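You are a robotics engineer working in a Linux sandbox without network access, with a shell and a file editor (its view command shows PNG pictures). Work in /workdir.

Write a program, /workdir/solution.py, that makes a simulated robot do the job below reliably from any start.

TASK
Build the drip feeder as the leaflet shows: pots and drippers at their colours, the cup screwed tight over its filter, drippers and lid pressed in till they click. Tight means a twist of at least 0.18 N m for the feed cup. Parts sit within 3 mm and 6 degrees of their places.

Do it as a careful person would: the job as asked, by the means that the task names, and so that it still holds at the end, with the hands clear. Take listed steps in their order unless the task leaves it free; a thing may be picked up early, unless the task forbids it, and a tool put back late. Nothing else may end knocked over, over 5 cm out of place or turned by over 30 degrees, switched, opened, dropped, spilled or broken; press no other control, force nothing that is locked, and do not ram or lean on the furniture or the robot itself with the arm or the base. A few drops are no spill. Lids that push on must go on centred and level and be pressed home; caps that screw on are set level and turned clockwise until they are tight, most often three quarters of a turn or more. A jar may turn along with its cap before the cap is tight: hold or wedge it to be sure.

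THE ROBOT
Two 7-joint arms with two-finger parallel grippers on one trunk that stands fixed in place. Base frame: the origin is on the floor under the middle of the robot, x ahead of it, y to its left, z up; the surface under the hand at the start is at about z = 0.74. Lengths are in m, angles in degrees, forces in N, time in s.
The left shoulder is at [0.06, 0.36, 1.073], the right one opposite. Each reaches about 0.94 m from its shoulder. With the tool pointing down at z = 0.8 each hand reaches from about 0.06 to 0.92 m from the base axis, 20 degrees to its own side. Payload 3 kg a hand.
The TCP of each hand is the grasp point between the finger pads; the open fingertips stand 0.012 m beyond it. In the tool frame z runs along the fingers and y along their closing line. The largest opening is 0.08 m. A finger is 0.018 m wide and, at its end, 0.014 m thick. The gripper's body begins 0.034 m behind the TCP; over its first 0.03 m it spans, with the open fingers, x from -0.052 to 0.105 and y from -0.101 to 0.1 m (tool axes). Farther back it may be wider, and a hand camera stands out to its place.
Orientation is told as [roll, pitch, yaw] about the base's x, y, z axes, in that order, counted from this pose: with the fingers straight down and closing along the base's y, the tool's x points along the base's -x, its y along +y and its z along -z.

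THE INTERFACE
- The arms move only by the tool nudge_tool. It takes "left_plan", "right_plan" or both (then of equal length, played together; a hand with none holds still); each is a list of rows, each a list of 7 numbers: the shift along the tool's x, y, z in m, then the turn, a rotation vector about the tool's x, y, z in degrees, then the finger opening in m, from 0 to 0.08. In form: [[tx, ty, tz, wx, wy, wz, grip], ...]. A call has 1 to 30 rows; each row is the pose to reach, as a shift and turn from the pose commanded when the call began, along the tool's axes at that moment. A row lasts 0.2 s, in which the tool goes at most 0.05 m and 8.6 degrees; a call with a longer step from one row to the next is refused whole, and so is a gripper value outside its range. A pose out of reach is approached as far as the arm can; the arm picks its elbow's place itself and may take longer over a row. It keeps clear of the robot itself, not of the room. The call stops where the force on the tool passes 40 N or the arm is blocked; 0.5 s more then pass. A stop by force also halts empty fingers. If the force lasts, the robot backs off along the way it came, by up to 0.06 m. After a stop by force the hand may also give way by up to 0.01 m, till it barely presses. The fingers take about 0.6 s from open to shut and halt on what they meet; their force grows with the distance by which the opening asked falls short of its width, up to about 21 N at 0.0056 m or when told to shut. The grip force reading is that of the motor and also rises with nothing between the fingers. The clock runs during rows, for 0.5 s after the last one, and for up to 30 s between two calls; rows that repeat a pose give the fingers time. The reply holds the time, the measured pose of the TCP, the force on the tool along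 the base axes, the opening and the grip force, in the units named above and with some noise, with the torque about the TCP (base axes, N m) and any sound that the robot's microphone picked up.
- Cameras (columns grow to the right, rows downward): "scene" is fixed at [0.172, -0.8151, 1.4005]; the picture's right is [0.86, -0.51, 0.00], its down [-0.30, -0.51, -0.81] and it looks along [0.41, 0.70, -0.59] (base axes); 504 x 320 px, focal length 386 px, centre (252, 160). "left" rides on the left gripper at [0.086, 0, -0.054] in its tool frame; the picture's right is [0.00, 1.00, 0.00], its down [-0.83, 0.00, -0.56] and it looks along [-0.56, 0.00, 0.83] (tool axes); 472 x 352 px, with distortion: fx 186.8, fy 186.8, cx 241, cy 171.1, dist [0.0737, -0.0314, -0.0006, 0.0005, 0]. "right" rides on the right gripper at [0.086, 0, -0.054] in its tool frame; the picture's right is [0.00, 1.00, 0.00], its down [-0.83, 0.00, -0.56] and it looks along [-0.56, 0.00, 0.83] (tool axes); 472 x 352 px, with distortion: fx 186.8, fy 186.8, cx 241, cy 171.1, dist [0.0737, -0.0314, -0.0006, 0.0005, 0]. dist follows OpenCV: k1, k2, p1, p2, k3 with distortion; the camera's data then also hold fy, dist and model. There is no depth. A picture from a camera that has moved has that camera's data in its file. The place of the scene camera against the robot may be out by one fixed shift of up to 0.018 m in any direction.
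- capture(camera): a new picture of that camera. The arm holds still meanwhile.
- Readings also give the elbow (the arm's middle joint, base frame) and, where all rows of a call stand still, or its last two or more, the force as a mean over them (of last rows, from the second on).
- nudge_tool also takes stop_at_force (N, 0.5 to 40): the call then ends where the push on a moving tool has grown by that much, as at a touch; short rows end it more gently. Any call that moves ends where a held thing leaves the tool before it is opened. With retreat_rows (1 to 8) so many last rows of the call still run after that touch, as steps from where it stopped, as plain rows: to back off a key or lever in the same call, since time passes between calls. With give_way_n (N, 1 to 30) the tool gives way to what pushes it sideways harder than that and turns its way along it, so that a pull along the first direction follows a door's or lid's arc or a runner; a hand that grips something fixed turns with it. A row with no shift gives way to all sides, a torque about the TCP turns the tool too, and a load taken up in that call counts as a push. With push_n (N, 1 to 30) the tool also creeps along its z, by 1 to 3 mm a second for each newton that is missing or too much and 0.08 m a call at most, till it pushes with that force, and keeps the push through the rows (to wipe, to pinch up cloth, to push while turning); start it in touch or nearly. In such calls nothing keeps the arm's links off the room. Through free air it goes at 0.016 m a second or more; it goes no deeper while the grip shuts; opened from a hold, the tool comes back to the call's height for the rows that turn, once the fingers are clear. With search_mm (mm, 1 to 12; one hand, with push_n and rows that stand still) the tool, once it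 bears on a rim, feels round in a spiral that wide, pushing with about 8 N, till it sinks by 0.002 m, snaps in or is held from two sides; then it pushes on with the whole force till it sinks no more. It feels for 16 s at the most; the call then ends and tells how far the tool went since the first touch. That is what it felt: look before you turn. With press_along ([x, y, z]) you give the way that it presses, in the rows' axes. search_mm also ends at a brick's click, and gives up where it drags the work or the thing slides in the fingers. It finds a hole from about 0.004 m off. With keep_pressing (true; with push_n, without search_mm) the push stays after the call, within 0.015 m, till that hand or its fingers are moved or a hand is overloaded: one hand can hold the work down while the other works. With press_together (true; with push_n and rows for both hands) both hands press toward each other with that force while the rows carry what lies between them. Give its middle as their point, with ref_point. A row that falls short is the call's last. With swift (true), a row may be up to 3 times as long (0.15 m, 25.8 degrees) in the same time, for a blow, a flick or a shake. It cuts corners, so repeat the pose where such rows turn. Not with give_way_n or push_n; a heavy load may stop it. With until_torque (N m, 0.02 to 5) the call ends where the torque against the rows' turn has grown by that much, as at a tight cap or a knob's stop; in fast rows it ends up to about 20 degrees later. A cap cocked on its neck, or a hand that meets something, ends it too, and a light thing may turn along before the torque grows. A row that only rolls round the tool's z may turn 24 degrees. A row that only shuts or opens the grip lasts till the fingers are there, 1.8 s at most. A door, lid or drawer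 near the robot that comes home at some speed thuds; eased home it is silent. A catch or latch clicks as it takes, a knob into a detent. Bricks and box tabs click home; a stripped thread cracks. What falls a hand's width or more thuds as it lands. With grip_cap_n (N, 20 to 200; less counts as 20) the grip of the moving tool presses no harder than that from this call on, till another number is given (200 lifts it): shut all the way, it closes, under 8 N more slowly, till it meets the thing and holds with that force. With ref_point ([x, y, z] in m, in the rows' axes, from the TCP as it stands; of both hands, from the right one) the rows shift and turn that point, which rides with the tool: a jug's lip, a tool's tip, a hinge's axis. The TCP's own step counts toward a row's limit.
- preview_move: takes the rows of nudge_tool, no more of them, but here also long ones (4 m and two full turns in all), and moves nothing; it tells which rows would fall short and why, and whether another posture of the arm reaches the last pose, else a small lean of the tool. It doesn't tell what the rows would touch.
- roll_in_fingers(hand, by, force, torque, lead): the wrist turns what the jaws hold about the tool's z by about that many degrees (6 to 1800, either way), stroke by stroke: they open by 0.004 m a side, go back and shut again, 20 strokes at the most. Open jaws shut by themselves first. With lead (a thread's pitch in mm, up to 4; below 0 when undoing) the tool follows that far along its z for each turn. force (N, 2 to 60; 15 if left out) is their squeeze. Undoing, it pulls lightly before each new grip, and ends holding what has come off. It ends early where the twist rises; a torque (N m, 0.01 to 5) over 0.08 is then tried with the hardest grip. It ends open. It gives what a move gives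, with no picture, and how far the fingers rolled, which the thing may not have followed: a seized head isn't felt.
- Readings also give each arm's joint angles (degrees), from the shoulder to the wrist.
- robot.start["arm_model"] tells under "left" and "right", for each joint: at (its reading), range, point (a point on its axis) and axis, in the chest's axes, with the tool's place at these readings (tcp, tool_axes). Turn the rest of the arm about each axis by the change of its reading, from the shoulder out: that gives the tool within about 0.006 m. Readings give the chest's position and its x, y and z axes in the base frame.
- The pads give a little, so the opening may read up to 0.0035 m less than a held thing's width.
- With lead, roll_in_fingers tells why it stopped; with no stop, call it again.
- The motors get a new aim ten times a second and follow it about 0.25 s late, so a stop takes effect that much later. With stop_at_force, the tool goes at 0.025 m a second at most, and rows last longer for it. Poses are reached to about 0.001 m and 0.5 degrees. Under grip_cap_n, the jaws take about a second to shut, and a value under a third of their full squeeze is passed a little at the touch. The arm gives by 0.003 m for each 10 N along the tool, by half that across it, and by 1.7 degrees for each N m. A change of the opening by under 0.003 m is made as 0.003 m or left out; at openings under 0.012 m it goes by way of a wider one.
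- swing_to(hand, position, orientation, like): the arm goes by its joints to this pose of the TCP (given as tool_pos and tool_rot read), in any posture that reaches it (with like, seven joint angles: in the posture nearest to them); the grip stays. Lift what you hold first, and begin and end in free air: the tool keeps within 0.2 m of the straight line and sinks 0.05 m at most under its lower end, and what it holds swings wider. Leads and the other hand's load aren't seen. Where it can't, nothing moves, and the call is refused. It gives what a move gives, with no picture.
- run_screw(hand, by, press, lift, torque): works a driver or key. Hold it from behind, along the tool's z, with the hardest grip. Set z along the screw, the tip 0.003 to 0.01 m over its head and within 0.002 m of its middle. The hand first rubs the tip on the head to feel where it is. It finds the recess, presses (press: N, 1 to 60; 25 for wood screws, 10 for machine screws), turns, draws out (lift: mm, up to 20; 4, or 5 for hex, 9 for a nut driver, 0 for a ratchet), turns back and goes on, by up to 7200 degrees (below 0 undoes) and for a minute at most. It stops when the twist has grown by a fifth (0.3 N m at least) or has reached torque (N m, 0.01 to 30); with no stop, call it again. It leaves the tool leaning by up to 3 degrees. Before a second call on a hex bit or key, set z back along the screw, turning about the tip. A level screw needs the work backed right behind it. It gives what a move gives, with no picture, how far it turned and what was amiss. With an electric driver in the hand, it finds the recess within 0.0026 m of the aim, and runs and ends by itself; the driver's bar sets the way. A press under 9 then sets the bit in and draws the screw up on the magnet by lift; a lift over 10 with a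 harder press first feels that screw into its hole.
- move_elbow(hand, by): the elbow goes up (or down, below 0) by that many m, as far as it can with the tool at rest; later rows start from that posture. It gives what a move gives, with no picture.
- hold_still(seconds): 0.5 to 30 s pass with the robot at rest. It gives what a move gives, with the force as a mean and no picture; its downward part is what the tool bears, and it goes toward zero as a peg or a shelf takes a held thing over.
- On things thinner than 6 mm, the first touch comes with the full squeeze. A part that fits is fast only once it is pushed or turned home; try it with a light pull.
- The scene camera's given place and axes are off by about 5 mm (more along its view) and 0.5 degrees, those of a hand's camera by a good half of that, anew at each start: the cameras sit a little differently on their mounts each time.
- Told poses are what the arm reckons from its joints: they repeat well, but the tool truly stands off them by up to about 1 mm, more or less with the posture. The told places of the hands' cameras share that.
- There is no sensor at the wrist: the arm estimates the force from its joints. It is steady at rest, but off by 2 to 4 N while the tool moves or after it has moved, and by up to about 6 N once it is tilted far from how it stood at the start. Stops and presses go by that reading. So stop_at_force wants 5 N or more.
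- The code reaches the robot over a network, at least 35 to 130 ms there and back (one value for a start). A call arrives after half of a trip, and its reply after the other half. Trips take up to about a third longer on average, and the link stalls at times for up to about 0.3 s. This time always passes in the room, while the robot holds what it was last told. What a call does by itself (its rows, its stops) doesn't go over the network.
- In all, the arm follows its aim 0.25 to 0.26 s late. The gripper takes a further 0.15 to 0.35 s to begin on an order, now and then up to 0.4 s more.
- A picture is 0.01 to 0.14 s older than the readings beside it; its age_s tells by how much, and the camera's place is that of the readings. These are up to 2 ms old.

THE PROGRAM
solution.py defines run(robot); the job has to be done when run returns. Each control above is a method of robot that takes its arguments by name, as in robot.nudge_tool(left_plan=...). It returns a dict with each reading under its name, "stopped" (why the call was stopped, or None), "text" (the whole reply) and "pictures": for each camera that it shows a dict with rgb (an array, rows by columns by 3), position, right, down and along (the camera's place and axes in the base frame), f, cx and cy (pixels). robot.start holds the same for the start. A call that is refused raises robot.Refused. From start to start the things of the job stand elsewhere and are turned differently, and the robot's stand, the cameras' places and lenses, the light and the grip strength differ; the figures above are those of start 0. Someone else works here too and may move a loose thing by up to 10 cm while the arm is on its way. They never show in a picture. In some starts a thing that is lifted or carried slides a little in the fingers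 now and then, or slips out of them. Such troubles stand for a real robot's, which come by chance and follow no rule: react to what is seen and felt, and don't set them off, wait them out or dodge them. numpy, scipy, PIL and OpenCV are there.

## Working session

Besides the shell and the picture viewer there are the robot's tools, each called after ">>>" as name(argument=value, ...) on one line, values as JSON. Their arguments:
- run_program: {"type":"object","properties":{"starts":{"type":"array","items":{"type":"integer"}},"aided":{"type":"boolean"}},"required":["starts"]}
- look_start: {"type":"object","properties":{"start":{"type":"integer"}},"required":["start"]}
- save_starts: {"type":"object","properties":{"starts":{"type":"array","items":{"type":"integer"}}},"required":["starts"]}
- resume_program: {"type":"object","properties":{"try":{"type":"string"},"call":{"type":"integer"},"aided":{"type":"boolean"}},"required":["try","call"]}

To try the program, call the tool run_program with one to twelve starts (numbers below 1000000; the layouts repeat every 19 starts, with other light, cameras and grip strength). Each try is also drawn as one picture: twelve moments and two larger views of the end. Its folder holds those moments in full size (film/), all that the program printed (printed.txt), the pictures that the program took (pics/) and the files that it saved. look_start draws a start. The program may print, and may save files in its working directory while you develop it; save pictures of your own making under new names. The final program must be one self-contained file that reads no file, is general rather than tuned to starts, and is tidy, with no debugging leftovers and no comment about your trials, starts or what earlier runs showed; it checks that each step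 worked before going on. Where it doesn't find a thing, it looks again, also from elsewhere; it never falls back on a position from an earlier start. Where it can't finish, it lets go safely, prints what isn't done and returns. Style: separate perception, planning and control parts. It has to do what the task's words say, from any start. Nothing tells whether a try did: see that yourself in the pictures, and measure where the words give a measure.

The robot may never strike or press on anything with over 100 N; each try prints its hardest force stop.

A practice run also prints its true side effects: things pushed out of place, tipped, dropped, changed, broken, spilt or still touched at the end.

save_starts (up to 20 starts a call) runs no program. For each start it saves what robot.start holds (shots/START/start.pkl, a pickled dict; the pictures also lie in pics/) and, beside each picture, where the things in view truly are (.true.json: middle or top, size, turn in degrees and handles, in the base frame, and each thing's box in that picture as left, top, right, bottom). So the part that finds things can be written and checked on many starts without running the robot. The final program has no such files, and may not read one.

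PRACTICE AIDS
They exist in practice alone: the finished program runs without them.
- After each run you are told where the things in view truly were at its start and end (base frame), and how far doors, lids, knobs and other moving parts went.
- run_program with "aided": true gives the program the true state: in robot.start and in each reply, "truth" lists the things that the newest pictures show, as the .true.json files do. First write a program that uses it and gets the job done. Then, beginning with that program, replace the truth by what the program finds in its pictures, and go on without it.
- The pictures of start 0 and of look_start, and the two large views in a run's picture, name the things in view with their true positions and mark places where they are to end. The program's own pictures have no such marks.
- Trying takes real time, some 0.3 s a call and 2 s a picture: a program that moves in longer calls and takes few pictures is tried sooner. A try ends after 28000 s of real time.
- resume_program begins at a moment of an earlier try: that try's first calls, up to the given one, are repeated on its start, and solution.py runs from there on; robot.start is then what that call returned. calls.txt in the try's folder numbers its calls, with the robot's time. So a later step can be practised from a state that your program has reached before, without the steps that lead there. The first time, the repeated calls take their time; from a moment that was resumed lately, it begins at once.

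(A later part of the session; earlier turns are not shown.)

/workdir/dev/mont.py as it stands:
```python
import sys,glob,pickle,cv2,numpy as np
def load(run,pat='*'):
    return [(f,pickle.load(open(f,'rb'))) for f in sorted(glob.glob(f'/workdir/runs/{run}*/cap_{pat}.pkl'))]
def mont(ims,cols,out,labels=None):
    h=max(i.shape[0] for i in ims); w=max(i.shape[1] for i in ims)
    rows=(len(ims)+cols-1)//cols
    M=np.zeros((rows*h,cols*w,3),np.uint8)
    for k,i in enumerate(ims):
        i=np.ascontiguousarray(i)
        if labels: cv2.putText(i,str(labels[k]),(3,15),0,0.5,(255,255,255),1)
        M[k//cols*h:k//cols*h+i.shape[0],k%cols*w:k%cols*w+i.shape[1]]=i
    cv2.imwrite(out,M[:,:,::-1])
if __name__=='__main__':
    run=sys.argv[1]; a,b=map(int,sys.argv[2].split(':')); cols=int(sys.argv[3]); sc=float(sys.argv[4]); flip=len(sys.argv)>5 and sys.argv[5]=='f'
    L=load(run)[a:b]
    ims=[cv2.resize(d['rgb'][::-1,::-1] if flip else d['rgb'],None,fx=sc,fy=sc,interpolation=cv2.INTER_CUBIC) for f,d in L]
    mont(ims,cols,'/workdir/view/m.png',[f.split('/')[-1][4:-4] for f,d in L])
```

```bash
cd /workdir; cat dev/parts/p8_job.py
```

```text
# ======================================================================================
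# The job
# ======================================================================================

ATTEMPTS = 14           # transfers and retries for one part
CUP_TORQUE = 0.27       # in N m, well over the 0.18 that is asked
LEAST_TURN = 270        # a cup that is tight after less than this sits cocked on its thread
# Looks of each hand: a target in the stand's frame (y toward the hand's own side), yaw, slant and distance.
SURVEY = ((0.02, 0.0, -15, 20, 0.24), (0.04, 0.02, -70, 35, 0.27), (-0.09, 0.27, 0, 15, 0.30),
          (0.07, 0.27, 0, 22, 0.28), (0.0, 0.36, 70, 25, 0.30))


class Finder:
    """Takes the cameras round the table to learn where things are."""

    def __init__(self, pilot):
        self.pilot, self.scene = pilot, None
        self.missed = {}        # where each part was last expected but not seen

    def find_stand(self):
        for hand, x, y, yaw in (("right", 0.66, -0.08, 10), ("left", 0.68, 0.05, -25), ("right", 0.72, -0.2, 40),
                                ("left", 0.6, 0.25, 0), ("right", 0.6, -0.35, 0)):
            for view in self.pilot.look(hand, (x, y, LEVELS[1]), yaw, 18, 0.40, ()):
                found = find_stand(view)
                if found:
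                    self.scene = Scene(*found)
                    self.scene.leaflet = find_leaflet([view], self.scene.board)
                    return
        raise Trouble("the stand was not found")

    def survey(self):
        """Finds the stand, calibrates each hand's camera on it, and finds the parts."""
        self.find_stand()
        scene, views = self.scene, []
        for hand in reversed(HANDS):
            side, own = self.pilot.arms[hand].side, []
            for x, y, yaw, slant, distance in SURVEY:
                target = carry(scene.stand.pose, (x, side * y, -0.005))
                own += self.pilot.look(hand, target, side * yaw, slant, distance, scene.known())
            balance_colours(own, scene.board)
            scene.stand.pose = calibrate(own, scene.stand, ())[0]
            scene.board.pose = scene.stand.pose @ shift(BOARD_X, 0.0, -STAND_THICKNESS)
            views += own
        scene.leaflet = find_leaflet(views[::2], scene.board)
        scene.search(scene.parts, views)
        for part in scene.parts:
            if part.pose is None:
                self.find(part, 10)

    def find(self, part, looks=33):
        """Looks for a part: round about where it was lost, then all over the table, then from other sides."""
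        scene, views, centre = self.scene, [], self.scene.board.middle
        points = [centre + (x, y, 0.0) for y in (-0.5, -0.25, 0.0, 0.25, 0.5) for x in (-0.22, 0.02)]
        stops = []
        if part.lost_at is not None:
            near = np.array([min(part.lost_at[0], centre[0] + 0.1), part.lost_at[1], LEVELS[1]])
            points.sort(key=lambda point: np.linalg.norm(point - near))
            stops = [(near, yaw) for yaw in (0, 50, -50)]
        stops += [(point, yaw) for yaw in (0, 60, -60) for point in points]
        for number, (point, yaw) in enumerate(stops[:looks]):
            hand = self.pilot.hand if abs(point[1]) < 0.15 else HANDS[int(point[1] < 0)]
            views += self.pilot.look(hand, point, yaw, 18, 0.28, scene.known())
            if number:
                scene.search([part], views[-6:])
            if part.pose is not None:
                return True
        return False

    def miss(self, part):
        self.missed[part] = part.middle
        part.lose(part.middle)

    def hard_to_see(self, part):
        """Whether a part has been missed at its place, and then been found there after all."""
        return part in self.missed and np.linalg.norm(self.missed[part] - part.middle) < 0.01

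    def recheck(self, part, views):
        """Measures a loose part anew from close by, and sees that its neighbours are still where they were."""
        scene = self.scene
        scene.remeasure(scene.board, views, [0.0015, 0.0015, 0.0002, 0.01, 0.01, 0.1])
        fit = settle(part, views, scene.known(part))
        if fit.share > 0.45:
            part.pose = fit.pose
        elif not self.hard_to_see(part) or fit.share < 0.15:
            self.miss(part)
            raise Trouble("it is no longer where it was")
        for other in scene.loose_near(part.middle, 0.13, part) if len(views) == 1 else ():
            if not self.hard_to_see(other) and scene.gone(other, views[0]):
                self.miss(other)
                self.find(other, 6)
                raise Trouble(f"the {other.name} beside it is no longer where it was")

    def sees_seated(self, part):
        """Whether a part is seen in its seat, from where the hand is or else from two more sides."""
        pilot, scene = self.pilot, self.scene
        views = [pilot.view(pilot.hand)]
        if scene.seated(part, views):
            return True
        for yaw in 45, -45:
            views += pilot.look(pilot.hand, part.middle, yaw, 30, 0.2, scene.known())
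        scene.remeasure(part.base, views, BASE_SPREADS)
        return scene.seated(part, views)


class Handler:
    """Takes parts up and puts them down, with one hand at a time."""

    def __init__(self, pilot, finder):
        self.pilot, self.hands, self.finder, self.scene = pilot, pilot.hands, finder, finder.scene
        self.load, self.held = None, None       # the part in the hand and its pose in the tool frame

    @property
    def tool(self):
        return self.hands.tool(self.pilot.hand)

    def stance(self, part, grasp, drop=0.0, near=None, slack=0.001, either=False):
        """How the working hand, or either hand, best stands at a part in a given grasp."""
        arms = {hand: arm for hand, arm in self.pilot.arms.items() if either or hand == self.pilot.hand}
        things = [thing for thing in self.scene.known() if thing.name != part.name]
        station = Station(arms, part, grasp, things, drop, slack)
        stance = min((station.stance(number, near=near) for number in range(len(arms))),
                     key=lambda stance: stance.cost + 2.0 * (stance.hand != self.pilot.hand))
        if not np.isfinite(stance.cost):
            raise Trouble("there is no room for the hand")
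        return stance

    def load_stance(self, goal, drop=0.0, near=None):
        grasp = single_grasp(self.load, self.held, self.hands.width(self.pilot.hand))
        return self.stance(self.load.at(goal), grasp, drop, near, 0.003)

    def go_over(self, stance):
        load = np.zeros((0, 3)) if self.load is None else carry(self.held, self.load.shape.skin)
        self.pilot.travel(stance.hand, stance.hover, stance.posture, self.scene.known(), load)

    def pick(self, part, transfer):
        hands, stance, hand, views = self.hands, transfer.pick, transfer.pick.hand, []
        self.go_over(stance)
        for _ in range(2):
            hands.grip(hand, stance.opening)
            views.append(self.pilot.view(hand))
            self.finder.recheck(part, views)
            stance = self.stance(part, transfer.grasp, near=self.tool)
            if np.linalg.norm((stance.tool - transfer.pick.tool)[:3, 3]) > 0.015:
                raise Trouble("it lies elsewhere than it seemed to")
            self.pilot.poise(stance.tool, STROKE)
        hands.grip(hand, stance.opening)
        short = hands.lower(hand, stance.tool, 0.02, 8.0)
        width = hands.grip(hand, 0.0) if short < 0.003 else 0.0
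        if abs(width - transfer.grasp.widths[0]) > 0.004:
            part.failures += (stance.tool,)
            hands.grip(hand, stance.opening)
            raise Trouble(f"the grasp failed, {1000 * short:.0f} mm short and {1000 * width:.0f} mm wide")
        self.load, self.held = part, inverse(self.tool) @ part.pose
        part.lose(part.middle)
        self.pilot.rise()

    def push(self, part, sweep):
        """Pushes a part along the surface with the shut fingers."""
        hands, hand, planned_at = self.hands, sweep.stance.hand, part.middle
        self.go_over(sweep.stance)
        hands.grip(hand, 0.0)
        self.finder.recheck(part, [self.pilot.view(hand)])
        if np.linalg.norm(part.middle - planned_at) > 0.008:
            raise Trouble("it lies elsewhere than it seemed to")
        start = shift(*(part.middle - planned_at)) @ sweep.stance.tool
        part.lose(part.middle + sweep.way)
        self.pilot.poise(start, STROKE)
        if hands.lower(hand, start) < 0.003:
            hands.slide(hand, shift(*sweep.way) @ raised(self.tool, 0.001), 0.015, stop_at_force=8.0)
            hands.move(hand, shift(*-0.004 * unit(sweep.way)) @ self.tool, 0.03)
        self.pilot.rise()

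    def come_over(self, part, grasp, above, opening):
        """Brings an empty hand over a part that sits on its seat; gives the tool pose for a grasp of it."""
        self.pilot.rise()
        part.pose = raised(part.home, above)
        self.go_over(self.stance(part, grasp, either=True))
        self.scene.remeasure(part.base, [self.pilot.view(self.pilot.hand)], BASE_SPREADS)
        part.pose = raised(part.home, above)
        tool = self.stance(part, grasp, near=self.tool).tool
        self.hands.grip(self.pilot.hand, opening)
        self.pilot.poise(tool, STROKE)
        return tool

    def let_go(self, opening):
        self.load.pose, self.load = self.tool @ self.held, None
        self.hands.grip(self.pilot.hand, opening)

    def set_down(self, goal):
        """Sets the load down on the table and sees how it has come to lie."""
        part, hand = self.load, self.pilot.hand
        self.go_over(self.load_stance(goal))
        self.held = fit_held(part, self.pilot.view(hand), self.held)
        stance = self.load_stance(goal, near=self.tool)
        self.pilot.poise(stance.tool, STROKE)
        self.pilot.poise(stance.tool, 0.012)
        self.hands.lower(hand, raised(stance.tool, -0.001))
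        self.let_go(stance.opening)
        self.pilot.rise()
        fit = settle(part, [self.pilot.view(hand)], self.scene.known(part))
        part.pose = fit.pose
        if fit.share < 0.6:
            part.lose(part.middle)

    def set_aside(self):
        """Sets the load down at the free place where that is easiest."""
        part, board, things, places = self.load.at(self.tool @ self.held), self.scene.board, self.scene.known(), []
        releases = [(0.0, release) for release, _ in stopovers(part, board, things)]
        for cost, release in releases + [(10.0, release) for release in plain_releases(part, self.held, board, things)]:
            with suppress(Trouble):
                places.append((cost + self.load_stance(release).cost, release))
        if not places:
            raise Trouble("there is no place to set it down")
        self.set_down(min(places, key=lambda place: place[0])[1])

    def align(self, above):
        """Brings the load over its seat, measuring both in the same pictures."""
        part = self.load
        self.go_over(self.load_stance(raised(part.home, above), part.drop))
        seen = False
        for within in 0.002, 0.0004:
            view = self.pilot.view(self.pilot.hand)
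            self.held = fit_held(part, view, self.held)
            seen |= self.scene.remeasure(part.base, [view], BASE_SPREADS, [part.at(view.tool @ self.held)])
            if not seen:
                raise Trouble(f"the {part.base.name} is not seen where it was")
            stance = self.load_stance(raised(part.home, above), part.drop, self.tool)
            self.pilot.poise(stance.tool, min(part.depth + 0.009 - above - stance.rise, STROKE), within)
        return stance

    def insert(self, above=0.0):
        """Lowers the load into its seat, or to a given height over it; gives the opening with which to let go."""
        part, hand, stance = self.load, self.pilot.hand, self.align(above)
        goal, clicks = raised(stance.tool, -0.001), self.hands.clicks
        leeway = np.clip(0.35 * part.depth, 0.004, 0.006)
        if self.hands.lower(hand, goal) > leeway + 0.001 and self.hands.clicks == clicks:
            if part.round:
                self.hands.feel_in(hand)
            else:
                self.hands.probe(hand, goal, part.depth + 0.005)
        short = (self.tool - stance.tool)[2, 3]
        if short > leeway and self.hands.clicks == clicks:
            part.failures += (stance.tool,)
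            raise Trouble(f"it stuck {1000 * short:.0f} mm over its seat")
        return stance.opening

    def recover(self, trouble):
        """Brings the hand clear after a trouble."""
        if isinstance(trouble, Slipped) and self.load is not None:
            self.load.lose(self.tool[:3, 3])
            self.load = None
        self.pilot.rise()


class Builder:
    """Builds the feeder step by step, checking each step before the next."""

    def __init__(self, pilot, finder):
        self.pilot, self.hands, self.finder, self.scene = pilot, pilot.hands, finder, finder.scene
        self.handler = Handler(pilot, finder)
        self.clicks, self.turned = 0, 0.0       # the clicks before the present part; how far the cup has been screwed on

    def build(self):
        for part in self.scene.parts:
            self.fit(part)
            print(f"fitted the {part.name}")

    def fit(self, part):
        handler, setbacks, self.clicks = self.handler, 0, self.hands.clicks
        for _ in range(ATTEMPTS):
            if handler.load is None and part.pose is None and not self.finder.find(part):
                raise Trouble(f"the {part.name} was not found")
            try:
                setbacks = setbacks if handler.load else 0
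                if handler.load is not None and (setbacks > 1 or handler.load is not part):
                    handler.set_aside()
                else:
                    self.advance(part)
            except Trouble as trouble:
                print(f"{part.name}: {trouble}")
                setbacks += 1
                try:
                    handler.recover(trouble)
                except Slipped as slip:
                    handler.recover(slip)
            if part.fitted:
                return
        raise Trouble(f"the {part.name} could not be fitted")

    def advance(self, part):
        """Takes a part one transfer nearer to its seat, and fastens it once it is there."""
        scene, handler = self.scene, self.handler
        above = THREAD_START if part is scene.cup else 0.0
        if handler.load is None:
            distance, angle = misplacement(part, part.pose)
            if (distance > 0.004 + above or angle > 7) and not self.fetch(part):
                return
        if handler.load is part:
            opening = handler.insert(above)
            if part is scene.lid:
                self.hands.press(self.pilot.hand, 0.008, 25.0)
            handler.let_go(opening)
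        if part is scene.cup:
            self.screw(part)
        elif part is scene.lid or part in scene.drippers:
            self.click(part)
        self.pilot.rise()
        if self.finder.sees_seated(part):
            part.fitted, part.pose = True, part.home
        else:
            part.lose(part.middle)
            raise Trouble("it is not seen in its seat")

    def fetch(self, part):
        """Picks a part up; gives whether it is then held ready for its seat, rather than set down again on the way."""
        scene = self.scene
        if self.put_aside(scene.in_the_way(part)):
            return False
        transfer = plan_transfer(self.pilot.arms, part, scene.board, scene.known(part))
        if np.isinf(transfer.cost):
            self.free(part)
            return False
        self.handler.pick(part, transfer)
        if not transfer.final:
            self.handler.set_down(transfer.goal)
        return transfer.final

    def put_aside(self, parts):
        """Moves the first of some loose parts that can be grasped to a free place; gives whether there was one."""
        for part in parts:
            transfer = plan_transfer(self.pilot.arms, part, self.scene.board, self.scene.known(part), aside=True)
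            if np.isfinite(transfer.cost):
                self.handler.pick(part, transfer)
                self.handler.set_down(transfer.goal)
                return True
        return False

    def free(self, part):
        """Makes room for the hand round a part: by moving a neighbour, or else by pushing the part into the open."""
        scene, arms = self.scene, self.pilot.arms
        near = scene.loose_near(part.middle, 0.12, part)
        if self.put_aside(other for other in near if grasp_cost(arms, part, scene.known(part, other)) < 10):
            return
        sweep = plan_sweep(arms, part, scene.known(part))
        if sweep is not None:
            self.handler.push(part, sweep)
        elif not self.put_aside(near):
            part.decoys += (part.middle,)
            part.lose(part.middle)
            raise Trouble("no grasp was found for it")

    def click(self, part):
        """Presses on top of a part with the shut fingers, harder each time, until a click has been heard."""
        pilot, hands = self.pilot, self.hands
        if hands.clicks > self.clicks:
            return
        tool = self.handler.come_over(part, from_above(part, part.shape.high[2] + FINGERTIP + 0.002, 0.0), 0.0, 0.0)
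        pilot.poise(tool, 0.015)
        for force in 28.0, 33.0, 37.0:
            if hands.lower(pilot.hand, raised(tool, -0.002)) > 0.007:
                part.lose(part.middle)
                raise Trouble("it stands too high to be pressed")
            hands.press(pilot.hand, force / 2500, force)
            if hands.clicks > self.clicks:
                return
        print(f"{part.name}: no click was heard")

    def screw(self, part):
        """Turns the cup clockwise until the twist has risen to the torque."""
        pilot, hands = self.pilot, self.hands
        part.pose = raised(part.home, THREAD_START)
        grasp = from_above(part, part.sites[0].frame[2, 3] + 0.002, part.sites[0].width)
        if np.linalg.norm(self.handler.tool[:3, 3] - carry(part.pose, grasp.frames[0, 0, :3, 3])) > 0.012:
            self.handler.come_over(part, grasp, THREAD_START, 0.075)
        pilot.poise(self.handler.stance(part, grasp, near=self.handler.tool).tool, 0.0)
        tight, most = False, self.turned + 1440
        while not tight and self.turned < most:
            rolled, tight = hands.roll(pilot.hand, 360, CUP_TORQUE)
            self.turned += max(rolled, 30.0)
        cocked = self.turned < LEAST_TURN
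        if cocked:
            hands.roll(pilot.hand, -self.turned - 120, 3 * CUP_TORQUE)
            self.turned = 0.0
        hands.grip(pilot.hand, 0.075)
        if cocked:
            raise Trouble("it became tight too soon and was undone again")
        part.pose = part.home
        if not tight:
            part.lose(part.middle)
            raise Trouble("it did not become tight")

    def inspect(self):
        """The parts that are not seen in their seats at the end."""
        pilot, scene = self.pilot, self.scene
        unseen = [part for part in scene.parts if part is not scene.filter]
        for hand in pilot.hand, other_hand(pilot.hand):
            for yaw in 0, -40 * pilot.arms[hand].side:
                target = carry(scene.stand.pose, (0.02, 0.0, 0.11))
                views = pilot.look(hand, target, yaw, 45, 0.27, scene.known()) if unseen else []
                if views and scene.remeasure(scene.stand, views, BASE_SPREADS):
                    unseen = [part for part in unseen if not scene.seated(part, views)]
        return unseen

    def leave(self):
        """Sets down what is still held and takes the hands clear."""
        with suppress(Trouble):
            self.pilot.rise()
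            if self.handler.load is not None:
                self.handler.set_aside()
        with suppress(Trouble):
            self.pilot.park(self.pilot.hand, self.scene.known())


def run(robot):
    pilot = Pilot(robot)
    finder = Finder(pilot)
    try:
        finder.survey()
    except Trouble as trouble:
        print(f"nothing is done: {trouble}")
        return
    builder = Builder(pilot, finder)
    try:
        builder.build()
        for part in builder.inspect():
            print(f"the {part.name} is not seen in its seat at the end")
    except Trouble as trouble:
        print(f"{trouble}; not done: {', '.join(part.name for part in finder.scene.parts if not part.fitted)}")
    builder.leave()
```

```bash
cd /workdir; cat dev/dbg.py; cat dev/lg.sh; cat dev/ed.py; cat dev/fm.py
```

```text
# ---- dev wrapper: log to log.txt, pictures of fits to fit_*.jpg
import pickle as _pk, time as _t, builtins as _b
_LOG=[]; _S={'n':0,'truth':{},'t0':_t.time(),'clock':0}; _PICS=[]
def _log(*a):
    _LOG.append(f"[{_S['n']} {_S['clock']:.0f}s] "+' '.join(str(x) for x in a)); open('log.txt','a').write(_LOG[-1]+'\n')
def print(*a):
    _log('PRINT',*a)
    if not str(a[0]).startswith('fitted'): _b.print(*a)
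def _r(x,k=1e3,d=1): return str((np.asarray(x,float)*k).round(d).tolist()).replace(' ','')
_REC=[]
def _rec(kind,thing,views,others,**k): _REC.append(dict(kind=kind,name=thing.name,pose=thing.pose,views=[v.n for v in views],others=[(o.name,o.pose) for o in others],truth=dict(_S['truth']),**k))
def _tr(name):
    for n,t in _S['truth'].items():
        if all(w in n for w in name.split()) and (name!='cup' or 'lid' not in n) and 'centre' in t: return t
def _err(p):
    t=_tr(p.name)
    return '' if t is None or p.pose is None else f"ERR{_r(p.middle-t['centre'])} tilt {angle_between(p.axis,UP):.1f}/{t.get('tilt')}"
_call=Hands.call
def _c(self,name,**a):
    _S['n']+=1
    try: return _call(self,name,**a)
    finally:
        r=self.readings; _S['clock']=r.get('clock',0)
        for t in r.get('truth') or []: _S['truth'][t['name']]=t
        h=a.get('hand') or ('left' if 'left_plan' in a else 'right')
        ex=[l.replace('the force on the tool changed by as much as was asked','TOUCH').split('; the commanded')[0][:220] for l in r.get('text','').split('\n') if not l.startswith(('left','right','chest','clock','stops so'))]
        o={k:v for k,v in a.items() if k in('stop_at_force','push_n','by')}
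        if ex: _log('   ',name[:5],*o.values(),r[h+'_tool_pos'],r[h+'_force'],r[h+'_grip_width'],*ex)
Hands.call=_c
_pic=Hands.picture
def _p(self,hand):
    _S['n']+=1; p=_pic(self,hand); return p
Hands.picture=_p
_view=Pilot.view
def _v(self,hand):
    v=_view(self,hand); v.n=_S['n']; v.hand=hand; v.opening=round(self.hands.width(hand),4)
    if _S['truth']: self.hands.nudge(hand,np.zeros((1,6)))
    _PICS.append(dict(n=v.n,hand=hand,told=v.told,opening=v.opening,png=cv2.imencode('.png',v.rgb.clip(0,255).round().astype(np.uint8))[1])); _S.setdefault('cams',{})[hand]=v.camera; return v
Pilot.view=_v
def _draw(tag,things,v,others=()):
    sc=2; im=cv2.resize((255*(v.rgb.clip(0,255)/255)**.75).astype(np.uint8),None,fx=sc,fy=sc,interpolation=cv2.INTER_CUBIC)
    for t in things:
        try: e=Edges(t,v,[o for o in others if o.name!=t.name],2)
        except Exception: continue
        for a,tr,u in zip(v.project(carry(t.pose,e.points)),e.trust,e.support()):
            cv2.circle(im,tuple(int(c) for c in ((a+.5)*sc-.5).round()),1,(0,255,0) if u>.5 else (255,0,255) if tr>.3 else (0,128,255),-1)
    cv2.imwrite(f"fit_{v.n:03d}_{tag}.jpg",im[:,:,::-1])
_fp=fit_pose; _LAST=[]
def fit_pose(*a,**k):
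    f=_fp(*a,**k); _LAST.append(f); del _LAST[:-4]; return f
_fh=fit_held
def fit_held(part,view,held):
    _rec('held',part.at(view.tool@held),[view],()); h=_fh(part,view,held); d=h@shift(*part.shape.middle); d0=held@shift(*part.shape.middle)
    _log('  held',part.name,'shares',_r([f.share for f in _LAST[-2:]],1,2),'d',_r((d-d0)[:3,3]),_r(rotation_vector(h@inverse(held)),1),_err(part.at(view.tool@h)))
    _draw('held',[part.at(view.tool@h)],view); return h
_rm=Scene.remeasure
def _rem(self,thing,views,spreads,hidden_by=()):
    _rec('base',thing,views,[*self.known(thing),*hidden_by]); p0=thing.pose; ok=_rm(self,thing,views,spreads,hidden_by); f=_LAST[-1]
    _log('  remeasure',thing.name,ok,round(f.share,2),round(f.seen,2),_r((f.pose-p0)[:3,3]),_r(rotation_vector(f.pose@inverse(p0)),1),_err(thing) if thing.name not in('board','stand') else _r(thing.pose[:3,3]))
    if thing.name!='board': _draw('base',[thing.at(f.pose),*hidden_by],views[-1],[*self.known(),*hidden_by])
    return ok
Scene.remeasure=_rem
_se=Scene.seated
def _sea(self,part,views):
    _rec('seat',part.at(part.home),views,self.known(part)); ok=_se(self,part,views); f=_LAST[-1]
    _log('  seated',part.name,ok,round(f.share,2),round(f.seen,2),_r(part.at(f.pose).middle-part.at(part.home).middle),round(misplacement(part,f.pose)[1],1),_err(part.at(part.home)))
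    if not ok: _draw('seat'+part.name.replace(' ',''),[part.at(f.pose)],views[0],self.known())
    return ok
Scene.seated=_sea
_st=settle
def settle(thing,views,others,*a):
    f=_st(thing,views,others,*a)
    if not a: _rec('settle',thing,views,others); _log('  settle',thing.name,round(f.share,2),f.doubt,_r(thing.at(f.pose).middle-thing.middle),_err(thing.at(f.pose))); _draw('part',[thing.at(f.pose)],views[-1],others)
    return f
_sr=search
def search(thing,views,others):
    f=_sr(thing,views,others)
    _log(' search',thing.name,None if f is None else f"{f.share:.2f} {_r(thing.at(f.pose).middle,1,3)} {angle_between(f.pose[:3,2],UP):.0f} {_err(thing.at(f.pose))}")
    _rec('search',thing,views,others,found=None if f is None else f.pose)
    return f
_pt=plan_transfer
def plan_transfer(arms,part,*a,**k):
    t0=_t.time(); t=_pt(arms,part,*a,**k)
    _log('PLAN',part.name,'NONE' if np.isinf(t.cost) else f"{t.pick.hand} c{t.cost:.1f} tilt{angle_between(t.pick.tool[:3,2],-UP):.0f} lean{angle_between(t.grasp.frames[0,0,:3,2],-UP):.0f} w{t.grasp.widths[0]*1e3:.0f}/{t.pick.opening*1e3:.0f} final={t.final}",f'{_t.time()-t0:.1f}s'); return t
_ps=plan_sweep
def plan_sweep(arms,part,*a):
    t0=_t.time(); s=_ps(arms,part,*a); _log('SWEEP',part.name,None if s is None else (s.stance.hand,round(s.stance.cost,1),_r(s.stance.tool[:3,3]),_r(s.stance.tool[:3,2],1,2),_r(s.way)),f'{_t.time()-t0:.1f}s'); return s
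_pr=plan_route
def plan_route(arm,start,goal,*a):
    try: return _pr(arm,start,goal,*a)
    except Trouble: _log('  NOROUTE',_r(np.degrees(start),1,0),_r(np.degrees(goal),1,0)); raise
_sw=Hands.swing
def _swg(self,hand,goal,posture):
    try: _sw(self,hand,goal,posture)
    except Trouble as e: _log('  NOSWING',hand,e,_r(np.degrees(self.posture(hand)),1,0),_r(np.degrees(posture),1,0)); raise
    d=np.degrees(np.abs(self.posture(hand)-posture)).max()
    if d>12: _log('  posture off',hand,_r(np.degrees(self.posture(hand)),1,0),_r(np.degrees(posture),1,0))
Hands.swing=_swg
_cg=Pilot.carry_gently
def _cgg(self,hand,posture):
    ok=_cg(self,hand,posture); _log('      carry',ok,_r(self.hands.tool(hand)[:3,3],1,3),_r(np.degrees(self.hands.posture(hand)-posture),1,0)); return ok
Pilot.carry_gently=_cgg
_cal=calibrate
def calibrate(views,*a):
    r=_cal(views,*a); e=views[0].camera.error; _log('calibrate',_r(e[:3,3]),_r(rotation_vector(e),1,2),round(r[1],2),_r(r[0][:3,3]),_r(views[0].camera.balance,1,2)); return r
_run=run
def run(robot):
    for t in robot.start.get('truth') or []: _S['truth'][t['name']]=t
    try: _run(robot)
    finally:
        _log('END real',round(_t.time()-_S['t0']),'cpu',round(_t.process_time()),'MB',__import__('resource').getrusage(0).ru_maxrss//1024)
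        _pk.dump(dict(rec=_REC,start={k:v for k,v in robot.start.items() if k!='truth'},cams={h:(c.error,c.balance) for h,c in _S['cams'].items()},views={v['n']:v for v in _PICS}),open('rec.pkl','wb'))
_mv=Hands.slide
def _m(self,hand,goal,speed,**o):
    r=_mv(self,hand,goal,speed,**o); d=self.tool(hand)-goal
    if not r: _log('      slide miss',_r(d[:3,3]),_r(rotation_vector(self.tool(hand)@inverse(goal)),1,2),*o.values())
    return r
Hands.slide=_m
#!/bin/bash
# lg.sh run pattern before after
grep -v "remeasure board\|slide miss\|carry True" /workdir/runs/$1/log.txt | grep -m${5:-1} -B${3:-8} -A${4:-4} "$2" | cut -c1-170
def sub(f,*pairs):
    p='/workdir/dev/parts/'+f if f[0]=='p' else f; s=open(p).read()
    for a,b in zip(pairs[::2],pairs[1::2]):
        assert s.count(a)==1,(f,s.count(a),a[:70]); s=s.replace(a,b)
    open(p,'w').write(s)
import sys,glob,cv2,numpy as np
from mont import mont
run=sys.argv[1]; cols=int(sys.argv[2]); fs=[]
for a in sys.argv[3:]: fs+=sorted(glob.glob(f'/workdir/runs/{run}/fit_{a}*.jpg'))
print([f.split('/')[-1] for f in fs])
ims=[cv2.imread(f)[:640,:,::-1] for f in fs]
if cols>2: ims=[cv2.resize(i,None,fx=2/cols,fy=2/cols,interpolation=cv2.INTER_AREA) for i in ims]
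mont(ims,cols,'/workdir/view/m.png',[f.split('/')[-1] for f in fs])
```

```bash
cd /workdir; cat runs/022_start46/printed.txt | cut -c1-200; ls runs/022_start46 | head -20; dev/lg.sh 022_start46 "PLAN yellow dripper" 6 50
```

```text
green dripper: there is no room for the hand
green dripper: it is no longer where it was
yellow dripper: the right hand ended 36 mm short (stopped in row 3 (right hand): the force on the tool passed its limit at 52 N (the readings are from after the stop); the commanded pose is now the me
yellow dripper: the right hand ended 33 mm short (stopped in row 4 (right hand): the force on the tool passed its limit at 45 N (the readings are from after the stop); the commanded pose is now the me
yellow dripper: the right hand ended 32 mm short (stopped in row 4 (right hand): the force on the tool passed its limit at 47 N (the readings are from after the stop); the commanded pose is now the me
yellow dripper: the right hand ended 33 mm short (stopped in row 4 (right hand): the force on the tool passed its limit at 41 N (the readings are from after the stop); the commanded pose is now the me
yellow dripper: the right hand ended 33 mm short (stopped in row 4 (right hand): the force on the tool passed its limit at 58 N (the readings are from after the stop); the commanded pose is now the me
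yellow dripper: the right hand ended 32 mm short (stopped in row 4 (right hand): the force on the tool passed its limit at 66 N (the readings are from after the stop); the commanded pose is now the me
yellow dripper: the right hand ended 31 mm short (stopped in row 4 (right hand): the force on the tool passed its limit at 65 N (the readings are from after the stop); the commanded pose is now the me
yellow dripper: the right hand ended 32 mm short (stopped in row 4 (right hand): the force on the tool passed its limit at 63 N (the readings are from after the stop); the commanded pose is now the me
yellow dripper: the right hand ended 31 mm short (stopped in row 4 (right hand): the force on the tool passed its limit at 55 N (the readings are from after the stop); the commanded pose is now the me
yellow dripper: the right hand ended 31 mm short (stopped in row 4 (right hand): the force on the tool passed its limit at 53 N (the readings are from after the stop); the commanded pose is now the me
yellow dripper: the right hand ended 29 mm short (stopped in row 4 (right hand): the force on the tool passed its limit at 44 N (the readings are from after the stop); the commanded pose is now the me
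yellow dripper: the right hand ended 29 mm short (stopped in row 4 (right hand): the force on the tool passed its limit at 57 N (the readings are from after the stop); the commanded pose is now the me
yellow dripper: the right hand ended 27 mm short (stopped in row 4 (right hand): the force on the tool passed its limit at 57 N (the readings are from after the stop); the commanded pose is now the me
yellow dripper: the right hand ended 26 mm short (stopped in row 4 (right hand): the force on the tool passed its limit at 45 N (the readings are from after the stop); the commanded pose is now the me
the yellow dripper could not be fitted; not done: yellow dripper, filter, cup, lid
calls.txt
film
film.png
fit_057_part.jpg
fit_060_part.jpg
fit_071_base.jpg
fit_071_held.jpg
fit_074_base.jpg
fit_074_held.jpg
fit_091_part.jpg
fit_094_part.jpg
fit_105_base.jpg
fit_105_held.jpg
fit_108_base.jpg
fit_108_held.jpg
fit_128_part.jpg
fit_131_part.jpg
fit_143_base.jpg
fit_143_held.jpg
fit_146_base.jpg
[308 487s]   remeasure rail True 0.5 0.31 [-0.7,0.8,-0.8] [0.2,0.4,-0.2] ERR[1.1,0.2,-1.4] tilt 0.5/1
[318 506s]   remeasure rail True 0.94 0.88 [-1.2,-0.0,0.5] [-0.3,-0.0,0.1] ERR[-0.2,0.3,-0.8] tilt 0.4/1
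[322 512s]     nudge 7.0 [0.598, -0.0996, 0.9074] [-0.6, -1.2, 2.1] 0.0 stopped in row 7 (right hand): TOUCH
[323 516s]     nudge 28.0 [0.5984, -0.0994, 0.9059] [-4.1, -4.6, 20.9] 0.0 heard: snap
[328 522s]   seated green dripper True 0.89 0.1 [-0.2,0.4,0.0] 0.1 ERR[-0.1,0.3,-1.3] tilt 0.4/1
[328 522s] PRINT fitted the green dripper
[328 522s] PLAN yellow dripper right c4.3 tilt37 lean40 w21/35 final=True 4.6s
[333 531s]   settle yellow dripper 0.71 0.0 [-0.1,0.3,0.7] ERR[-0.2,0.5,0.7] tilt 77.0/77
[334 532s]     nudge [0.7013, -0.3142, 0.8421] [1.6, 1.0, 1.9] 0.0352 stopped in row 3 (right hand): the force on the tool passed its limit at 52 N (the readings are from
[334 532s] PRINT yellow dripper: the right hand ended 36 mm short (stopped in row 3 (right hand): the force on the tool passed its limit at 52 N (the readings are from af
[335 533s] PLAN yellow dripper right c4.2 tilt37 lean40 w21/35 final=True 4.9s
[339 540s]   settle yellow dripper 0.78 0.0 [-0.1,-0.1,0.0] ERR[-0.2,0.4,0.7] tilt 77.0/77
[340 542s]     nudge [0.7013, -0.3139, 0.8394] [-1.5, 1.9, 5.6] 0.0352 stopped in row 4 (right hand): the force on the tool passed its limit at 45 N (the readings are fro
[340 542s] PRINT yellow dripper: the right hand ended 33 mm short (stopped in row 4 (right hand): the force on the tool passed its limit at 45 N (the readings are from af
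[341 543s] PLAN yellow dripper right c4.2 tilt37 lean40 w21/35 final=True 4.5s
[345 550s]   settle yellow dripper 0.78 0.0 [0.1,0.2,-0.1] ERR[-0.1,0.6,0.6] tilt 77.0/77
[346 551s]     nudge [0.7019, -0.3131, 0.8381] [0.8, 0.8, 5.5] 0.0352 stopped in row 4 (right hand): the force on the tool passed its limit at 47 N (the readings are from
[346 551s] PRINT yellow dripper: the right hand ended 32 mm short (stopped in row 4 (right hand): the force on the tool passed its limit at 47 N (the readings are from af
[347 553s] PLAN yellow dripper right c4.2 tilt37 lean40 w21/35 final=True 6.1s
[351 560s]   settle yellow dripper 0.77 0.0 [-0.2,-0.2,0.1] ERR[-0.3,0.3,0.7] tilt 77.0/77
[352 561s]     nudge [0.7014, -0.3142, 0.8392] [1.4, 0.4, 4.2] 0.0348 stopped in row 4 (right hand): the force on the tool passed its limit at 41 N (the readings are from
[352 561s] PRINT yellow dripper: the right hand ended 33 mm short (stopped in row 4 (right hand): the force on the tool passed its limit at 41 N (the readings are from af
[353 562s] PLAN yellow dripper right c4.2 tilt37 lean40 w21/35 final=True 4.9s
[357 570s]   settle yellow dripper 0.74 0.0 [0.1,0.3,-0.1] ERR[-0.3,0.6,0.6] tilt 77.0/77
[358 571s]     nudge [0.7017, -0.3129, 0.8387] [1.7, 0.5, 6.0] 0.0352 stopped in row 4 (right hand): the force on the tool passed its limit at 58 N (the readings are from
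[358 571s] PRINT yellow dripper: the right hand ended 33 mm short (stopped in row 4 (right hand): the force on the tool passed its limit at 58 N (the readings are from af
[359 572s] PLAN yellow dripper right c4.2 tilt37 lean40 w21/35 final=True 4.6s
[363 579s]   settle yellow dripper 0.77 0.0 [0.0,-0.1,0.1] ERR[-0.2,0.5,0.7] tilt 77.0/77
[364 581s]     nudge [0.7009, -0.3142, 0.8384] [3.0, 0.8, 4.0] 0.0352 stopped in row 4 (right hand): the force on the tool passed its limit at 66 N (the readings are from
[364 581s] PRINT yellow dripper: the right hand ended 32 mm short (stopped in row 4 (right hand): the force on the tool passed its limit at 66 N (the readings are from af
[365 582s] PLAN yellow dripper right c4.2 tilt37 lean40 w21/35 final=True 5.0s
[369 589s]   settle yellow dripper 0.83 0.0 [0.1,0.1,0.0] ERR[-0.2,0.5,0.7] tilt 77.0/77
[370 591s]     nudge [0.7015, -0.3143, 0.8372] [0.3, 0.5, 2.1] 0.0352 stopped in row 4 (right hand): the force on the tool passed its limit at 65 N (the readings are from
[370 591s] PRINT yellow dripper: the right hand ended 31 mm short (stopped in row 4 (right hand): the force on the tool passed its limit at 65 N (the readings are from af
[371 592s] PLAN yellow dripper right c4.2 tilt37 lean40 w21/35 final=True 4.5s
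[375 599s]   settle yellow dripper 0.8 0.0 [0.2,-0.2,0.0] ERR[0.0,0.3,0.7] tilt 77.0/77
[376 600s]     nudge [0.7012, -0.3144, 0.8377] [2.0, 0.1, 1.5] 0.0352 stopped in row 4 (right hand): the force on the tool passed its limit at 63 N (the readings are from
[376 600s] PRINT yellow dripper: the right hand ended 32 mm short (stopped in row 4 (right hand): the force on the tool passed its limit at 63 N (the readings are from af
[377 601s] PLAN yellow dripper right c4.2 tilt37 lean40 w21/35 final=True 4.8s
[381 609s]   settle yellow dripper 0.78 0.0 [-0.1,0.1,-0.1] ERR[-0.1,0.5,0.6] tilt 77.0/77
[382 610s]     nudge [0.7011, -0.3143, 0.8373] [0.8, -0.2, 3.8] 0.0348 stopped in row 4 (right hand): the force on the tool passed its limit at 55 N (the readings are fro
[382 610s] PRINT yellow dripper: the right hand ended 31 mm short (stopped in row 4 (right hand): the force on the tool passed its limit at 55 N (the readings are from af
[383 611s] PLAN yellow dripper right c4.2 tilt37 lean40 w21/35 final=True 7.4s
[387 619s]   settle yellow dripper 0.75 0.0 [0.0,0.0,0.0] ERR[-0.0,0.5,0.6] tilt 77.0/77
[388 620s]     nudge [0.7021, -0.3142, 0.8366] [1.4, 0.0, 4.5] 0.0348 stopped in row 4 (right hand): the force on the tool passed its limit at 53 N (the readings are from
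[388 620s] PRINT yellow dripper: the right hand ended 31 mm short (stopped in row 4 (right hand): the force on the tool passed its limit at 53 N (the readings are from af
[389 621s] PLAN yellow dripper right c4.2 tilt37 lean40 w21/35 final=True 4.4s
[393 628s]   settle yellow dripper 0.8 0.0 [-0.0,-0.1,0.1] ERR[-0.1,0.4,0.7] tilt 77.0/77
[394 629s]     nudge [0.7009, -0.3147, 0.8355] [0.3, 0.5, 3.9] 0.0352 stopped in row 4 (right hand): the force on the tool passed its limit at 44 N (the readings are from
[394 629s] PRINT yellow dripper: the right hand ended 29 mm short (stopped in row 4 (right hand): the force on the tool passed its limit at 44 N (the readings are from af
[395 631s] PLAN yellow dripper right c4.2 tilt37 lean40 w21/35 final=True 4.6s
[399 638s]   settle yellow dripper 0.76 0.0 [-0.2,0.1,-0.1] ERR[-0.2,0.5,0.6] tilt 77.0/77
[400 639s]     nudge [0.7007, -0.3146, 0.8352] [-1.8, 1.1, 5.4] 0.0352 stopped in row 4 (right hand): the force on the tool passed its limit at 57 N (the readings are fro
[400 639s] PRINT yellow dripper: the right hand ended 29 mm short (stopped in row 4 (right hand): the force on the tool passed its limit at 57 N (the readings are from af
[401 640s] PLAN yellow dripper right c4.2 tilt37 lean40 w21/35 final=True 4.5s
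[405 648s]   settle yellow dripper 0.7 0.0 [0.1,-0.3,0.1] ERR[-0.1,0.2,0.6] tilt 77.0/77
[406 649s]     nudge [0.7012, -0.3161, 0.8329] [-1.3, 1.9, 6.4] 0.0352 stopped in row 4 (right hand): the force on the tool passed its limit at 57 N (the readings are fro
```

```bash
cd /workdir; grep -n "search \|PLAN" runs/022_start46/log.txt | cut -c1-170 | head -60
```

```text
3:[50 56s]  search rail 0.75 [0.751,-0.1,0.766] 0 ERR[-1.5,-0.4,0.2] tilt 0.0/0
4:[50 56s]  search cup 0.80 [0.673,-0.417,0.793] 0 ERR[0.8,0.1,-0.6] tilt 0.1/0
5:[50 56s]  search red pot 0.78 [0.599,-0.32,0.788] 0 ERR[1.2,0.2,0.7] tilt 0.0/0
6:[50 56s]  search green pot 0.77 [0.526,0.12,0.788] 0 ERR[1.0,1.1,0.6] tilt 0.0/0
7:[50 56s]  search yellow pot 0.84 [0.487,0.235,0.779] 0 ERR[-1.1,-0.1,0.6] tilt 0.0/0
8:[50 56s]  search lid 0.97 [0.707,0.153,0.763] 0 ERR[-1.5,0.0,-0.4] tilt 0.0/0
9:[50 56s]  search red dripper 0.84 [0.638,0.12,0.773] 0 ERR[-1.8,0.1,-0.5] tilt 0.0/0
10:[50 56s]  search green dripper 0.88 [0.574,-0.38,0.758] 77 ERR[0.6,-0.2,0.6] tilt 77.0/77
11:[50 56s]  search yellow dripper 0.88 [0.682,-0.304,0.757] 77 ERR[-0.1,0.2,0.0] tilt 77.0/77
12:[50 56s]  search filter 0.88 [0.639,0.2,0.763] 0 ERR[-1.3,-0.1,-0.8] tilt 0.0/0
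13:[50 56s] PLAN red pot right c1.5 tilt10 lean10 w54/68 final=True 6.2s
38:[83 116s] PLAN green pot left c1.2 tilt0 lean0 w54/68 final=True 3.0s
66:[120 171s] PLAN yellow pot right c1.5 tilt0 lean0 w54/68 final=True 4.3s
94:[158 234s] PLAN rail right c0.0 tilt0 lean0 w16/30 final=True 2.3s
120:[191 280s] PLAN red dripper left c0.9 tilt0 lean0 w21/35 final=True 8.0s
155:[240 359s] PLAN green dripper right c10.2 tilt15 lean80 w21/27 final=False 7.7s
159:[249 378s] PLAN green dripper NONE 0.3s
160:[249 378s] PLAN cup right c0.3 tilt0 lean0 w58/72 final=False 9.7s
168:[259 397s] PLAN green dripper right c12.5 tilt13 lean90 w13/27 final=False 9.3s
187:[285 451s] PLAN green dripper right c4.6 tilt27 lean50 w21/35 final=True 5.2s
219:[328 522s] PLAN yellow dripper right c4.3 tilt37 lean40 w21/35 final=True 4.6s
225:[335 533s] PLAN yellow dripper right c4.2 tilt37 lean40 w21/35 final=True 4.9s
231:[341 543s] PLAN yellow dripper right c4.2 tilt37 lean40 w21/35 final=True 4.5s
237:[347 553s] PLAN yellow dripper right c4.2 tilt37 lean40 w21/35 final=True 6.1s
243:[353 562s] PLAN yellow dripper right c4.2 tilt37 lean40 w21/35 final=True 4.9s
249:[359 572s] PLAN yellow dripper right c4.2 tilt37 lean40 w21/35 final=True 4.6s
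255:[365 582s] PLAN yellow dripper right c4.2 tilt37 lean40 w21/35 final=True 5.0s
261:[371 592s] PLAN yellow dripper right c4.2 tilt37 lean40 w21/35 final=True 4.5s
267:[377 601s] PLAN yellow dripper right c4.2 tilt37 lean40 w21/35 final=True 4.8s
273:[383 611s] PLAN yellow dripper right c4.2 tilt37 lean40 w21/35 final=True 7.4s
279:[389 621s] PLAN yellow dripper right c4.2 tilt37 lean40 w21/35 final=True 4.4s
285:[395 631s] PLAN yellow dripper right c4.2 tilt37 lean40 w21/35 final=True 4.6s
291:[401 640s] PLAN yellow dripper right c4.2 tilt37 lean40 w21/35 final=True 4.5s
297:[407 650s] PLAN yellow dripper right c4.2 tilt37 lean40 w21/35 final=True 4.7s
```

```bash
cd /workdir; sed -n 153,190p runs/022_start46/log.txt | cut -c1-190; ls runs/022_start46 | grep "fit_2[4-6]\|fit_33"; python3 dev/fm.py 022_start46 2 244 247 258 332
```

```text
[240 359s]   seated red dripper True 0.79 0.09 [0.5,-0.1,0.1] 0.1 ERR[-3.4,-0.3,-0.5] tilt 0.6/1
[240 359s] PRINT fitted the red dripper
[240 359s] PLAN green dripper right c10.2 tilt15 lean80 w21/27 final=False 7.7s
[249 378s]   remeasure board True 0.88 0.72 [3.2,0.8,0.2] [-0.0,-0.0,0.0] [661.4,-99.3,748.8]
[249 378s]   settle green dripper 0.7 0.0 [-0.3,0.5,-0.4] ERR[0.3,1.2,0.2] tilt 77.0/77
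[249 378s] PRINT green dripper: there is no room for the hand
[249 378s] PLAN green dripper NONE 0.3s
[249 378s] PLAN cup right c0.3 tilt0 lean0 w58/72 final=False 9.7s
[255 393s]   remeasure board True 0.87 0.57 [-0.3,-0.2,0.1] [-0.0,-0.0,0.1] [661.1,-99.4,748.9]
[255 393s]   settle cup 0.75 0.0 [0.0,-0.0,-0.1] ERR[0.9,0.1,-0.7] tilt 0.1/0
[256 395s]       slide miss [-0.2,0.3,0.7] [-0.19,0.2,-0.27]
[258 396s]   remeasure board True 0.74 0.9 [-0.2,0.3,0.1] [-0.0,-0.0,0.0] [661.0,-99.1,749.0]
[258 396s]   settle cup 0.38 0.0 [0.0,-0.3,-0.3] ERR[-16.1,-50.2,-1.0] tilt 0.1/0
[258 396s] PRINT green dripper: it is no longer where it was
[259 397s]       slide miss [-0.3,0.1,-0.4] [0.0,-0.0,0.0]
[259 397s] PLAN green dripper right c12.5 tilt13 lean90 w13/27 final=False 9.3s
[264 414s]   remeasure board True 0.68 0.47 [1.0,0.6,-0.0] [-0.0,-0.0,-0.0] [662.0,-98.5,749.0]
[264 414s]   settle green dripper 0.83 0.0 [0.6,0.6,0.2] ERR[1.0,1.8,0.5] tilt 77.0/77
[265 416s]       slide miss [-0.5,-0.3,0.0] [-0.01,-0.01,-0.01]
[267 417s]   remeasure board True 0.65 0.81 [0.0,-0.4,0.1] [-0.0,0.0,-0.0] [662.0,-98.9,749.1]
[267 417s]   settle green dripper 0.79 0.0 [0.6,0.1,0.9] ERR[1.6,1.9,1.4] tilt 77.0/77
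[268 418s]       slide miss [-0.2,0.6,0.3] [-0.02,-0.01,-0.29]
[269 422s]       slide miss [0.3,-0.2,-0.8] [-0.02,-0.01,0.21] 8.0
[271 425s]       slide miss [-0.3,-0.1,-0.1] [-0.0,-0.0,0.0]
[272 426s]       slide miss [-0.1,0.3,-0.3] [-0.0,-0.0,0.0]
[273 433s]       carry True [0.514,-0.404,0.855] [-1.0,0.0,1.0,-0.0,-1.0,0.0,1.0]
[274 439s]       carry True [0.45,-0.39,0.854] [-5.0,0.0,5.0,0.0,-0.0,-0.0,-0.0]
[277 441s]   held green dripper shares [0.85,0.82] d [-1.1,-0.1,-1.0] [0.9,-0.1,-0.7] ERR[-0.8,0.8,1.8] tilt 77.6/80
[278 442s]       slide miss [-0.1,-0.2,-0.3] [-0.03,-0.06,-0.38]
[279 444s]       slide miss [0.2,-0.4,0.5] [-0.04,0.08,0.25]
[280 446s]     nudge 7.0 [0.4499, -0.3898, 0.771] [-0.2, -1.9, 4.2] 0.0129 stopped in row 5 (right hand): TOUCH
[282 449s]       slide miss [-0.2,0.6,-0.4] [-0.0,0.0,0.0]
[283 450s]       slide miss [-0.5,-0.8,-0.0] [-0.0,0.0,0.0]
[285 451s]   settle green dripper 0.94 0.0 [1.2,-0.9,-1.7] ERR[-0.3,0.1,0.7] tilt 77.0/77
[285 451s] PLAN green dripper right c4.6 tilt27 lean50 w21/35 final=True 5.2s
[291 462s]   remeasure board True 0.92 0.24 [0.2,-1.2,-0.1] [0.0,-0.0,0.1] [662.2,-100.1,749.0]
[291 462s]   settle green dripper 0.82 0.0 [0.6,-0.6,-0.2] ERR[0.3,-0.5,0.5] tilt 77.0/77
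[292 463s]       slide miss [-0.5,0.4,-0.4] [-0.07,0.07,0.23]
fit_248_part.jpg
fit_254_part.jpg
fit_257_part.jpg
fit_263_part.jpg
fit_266_part.jpg
fit_332_part.jpg
fit_338_part.jpg
['fit_332_part.jpg']
```

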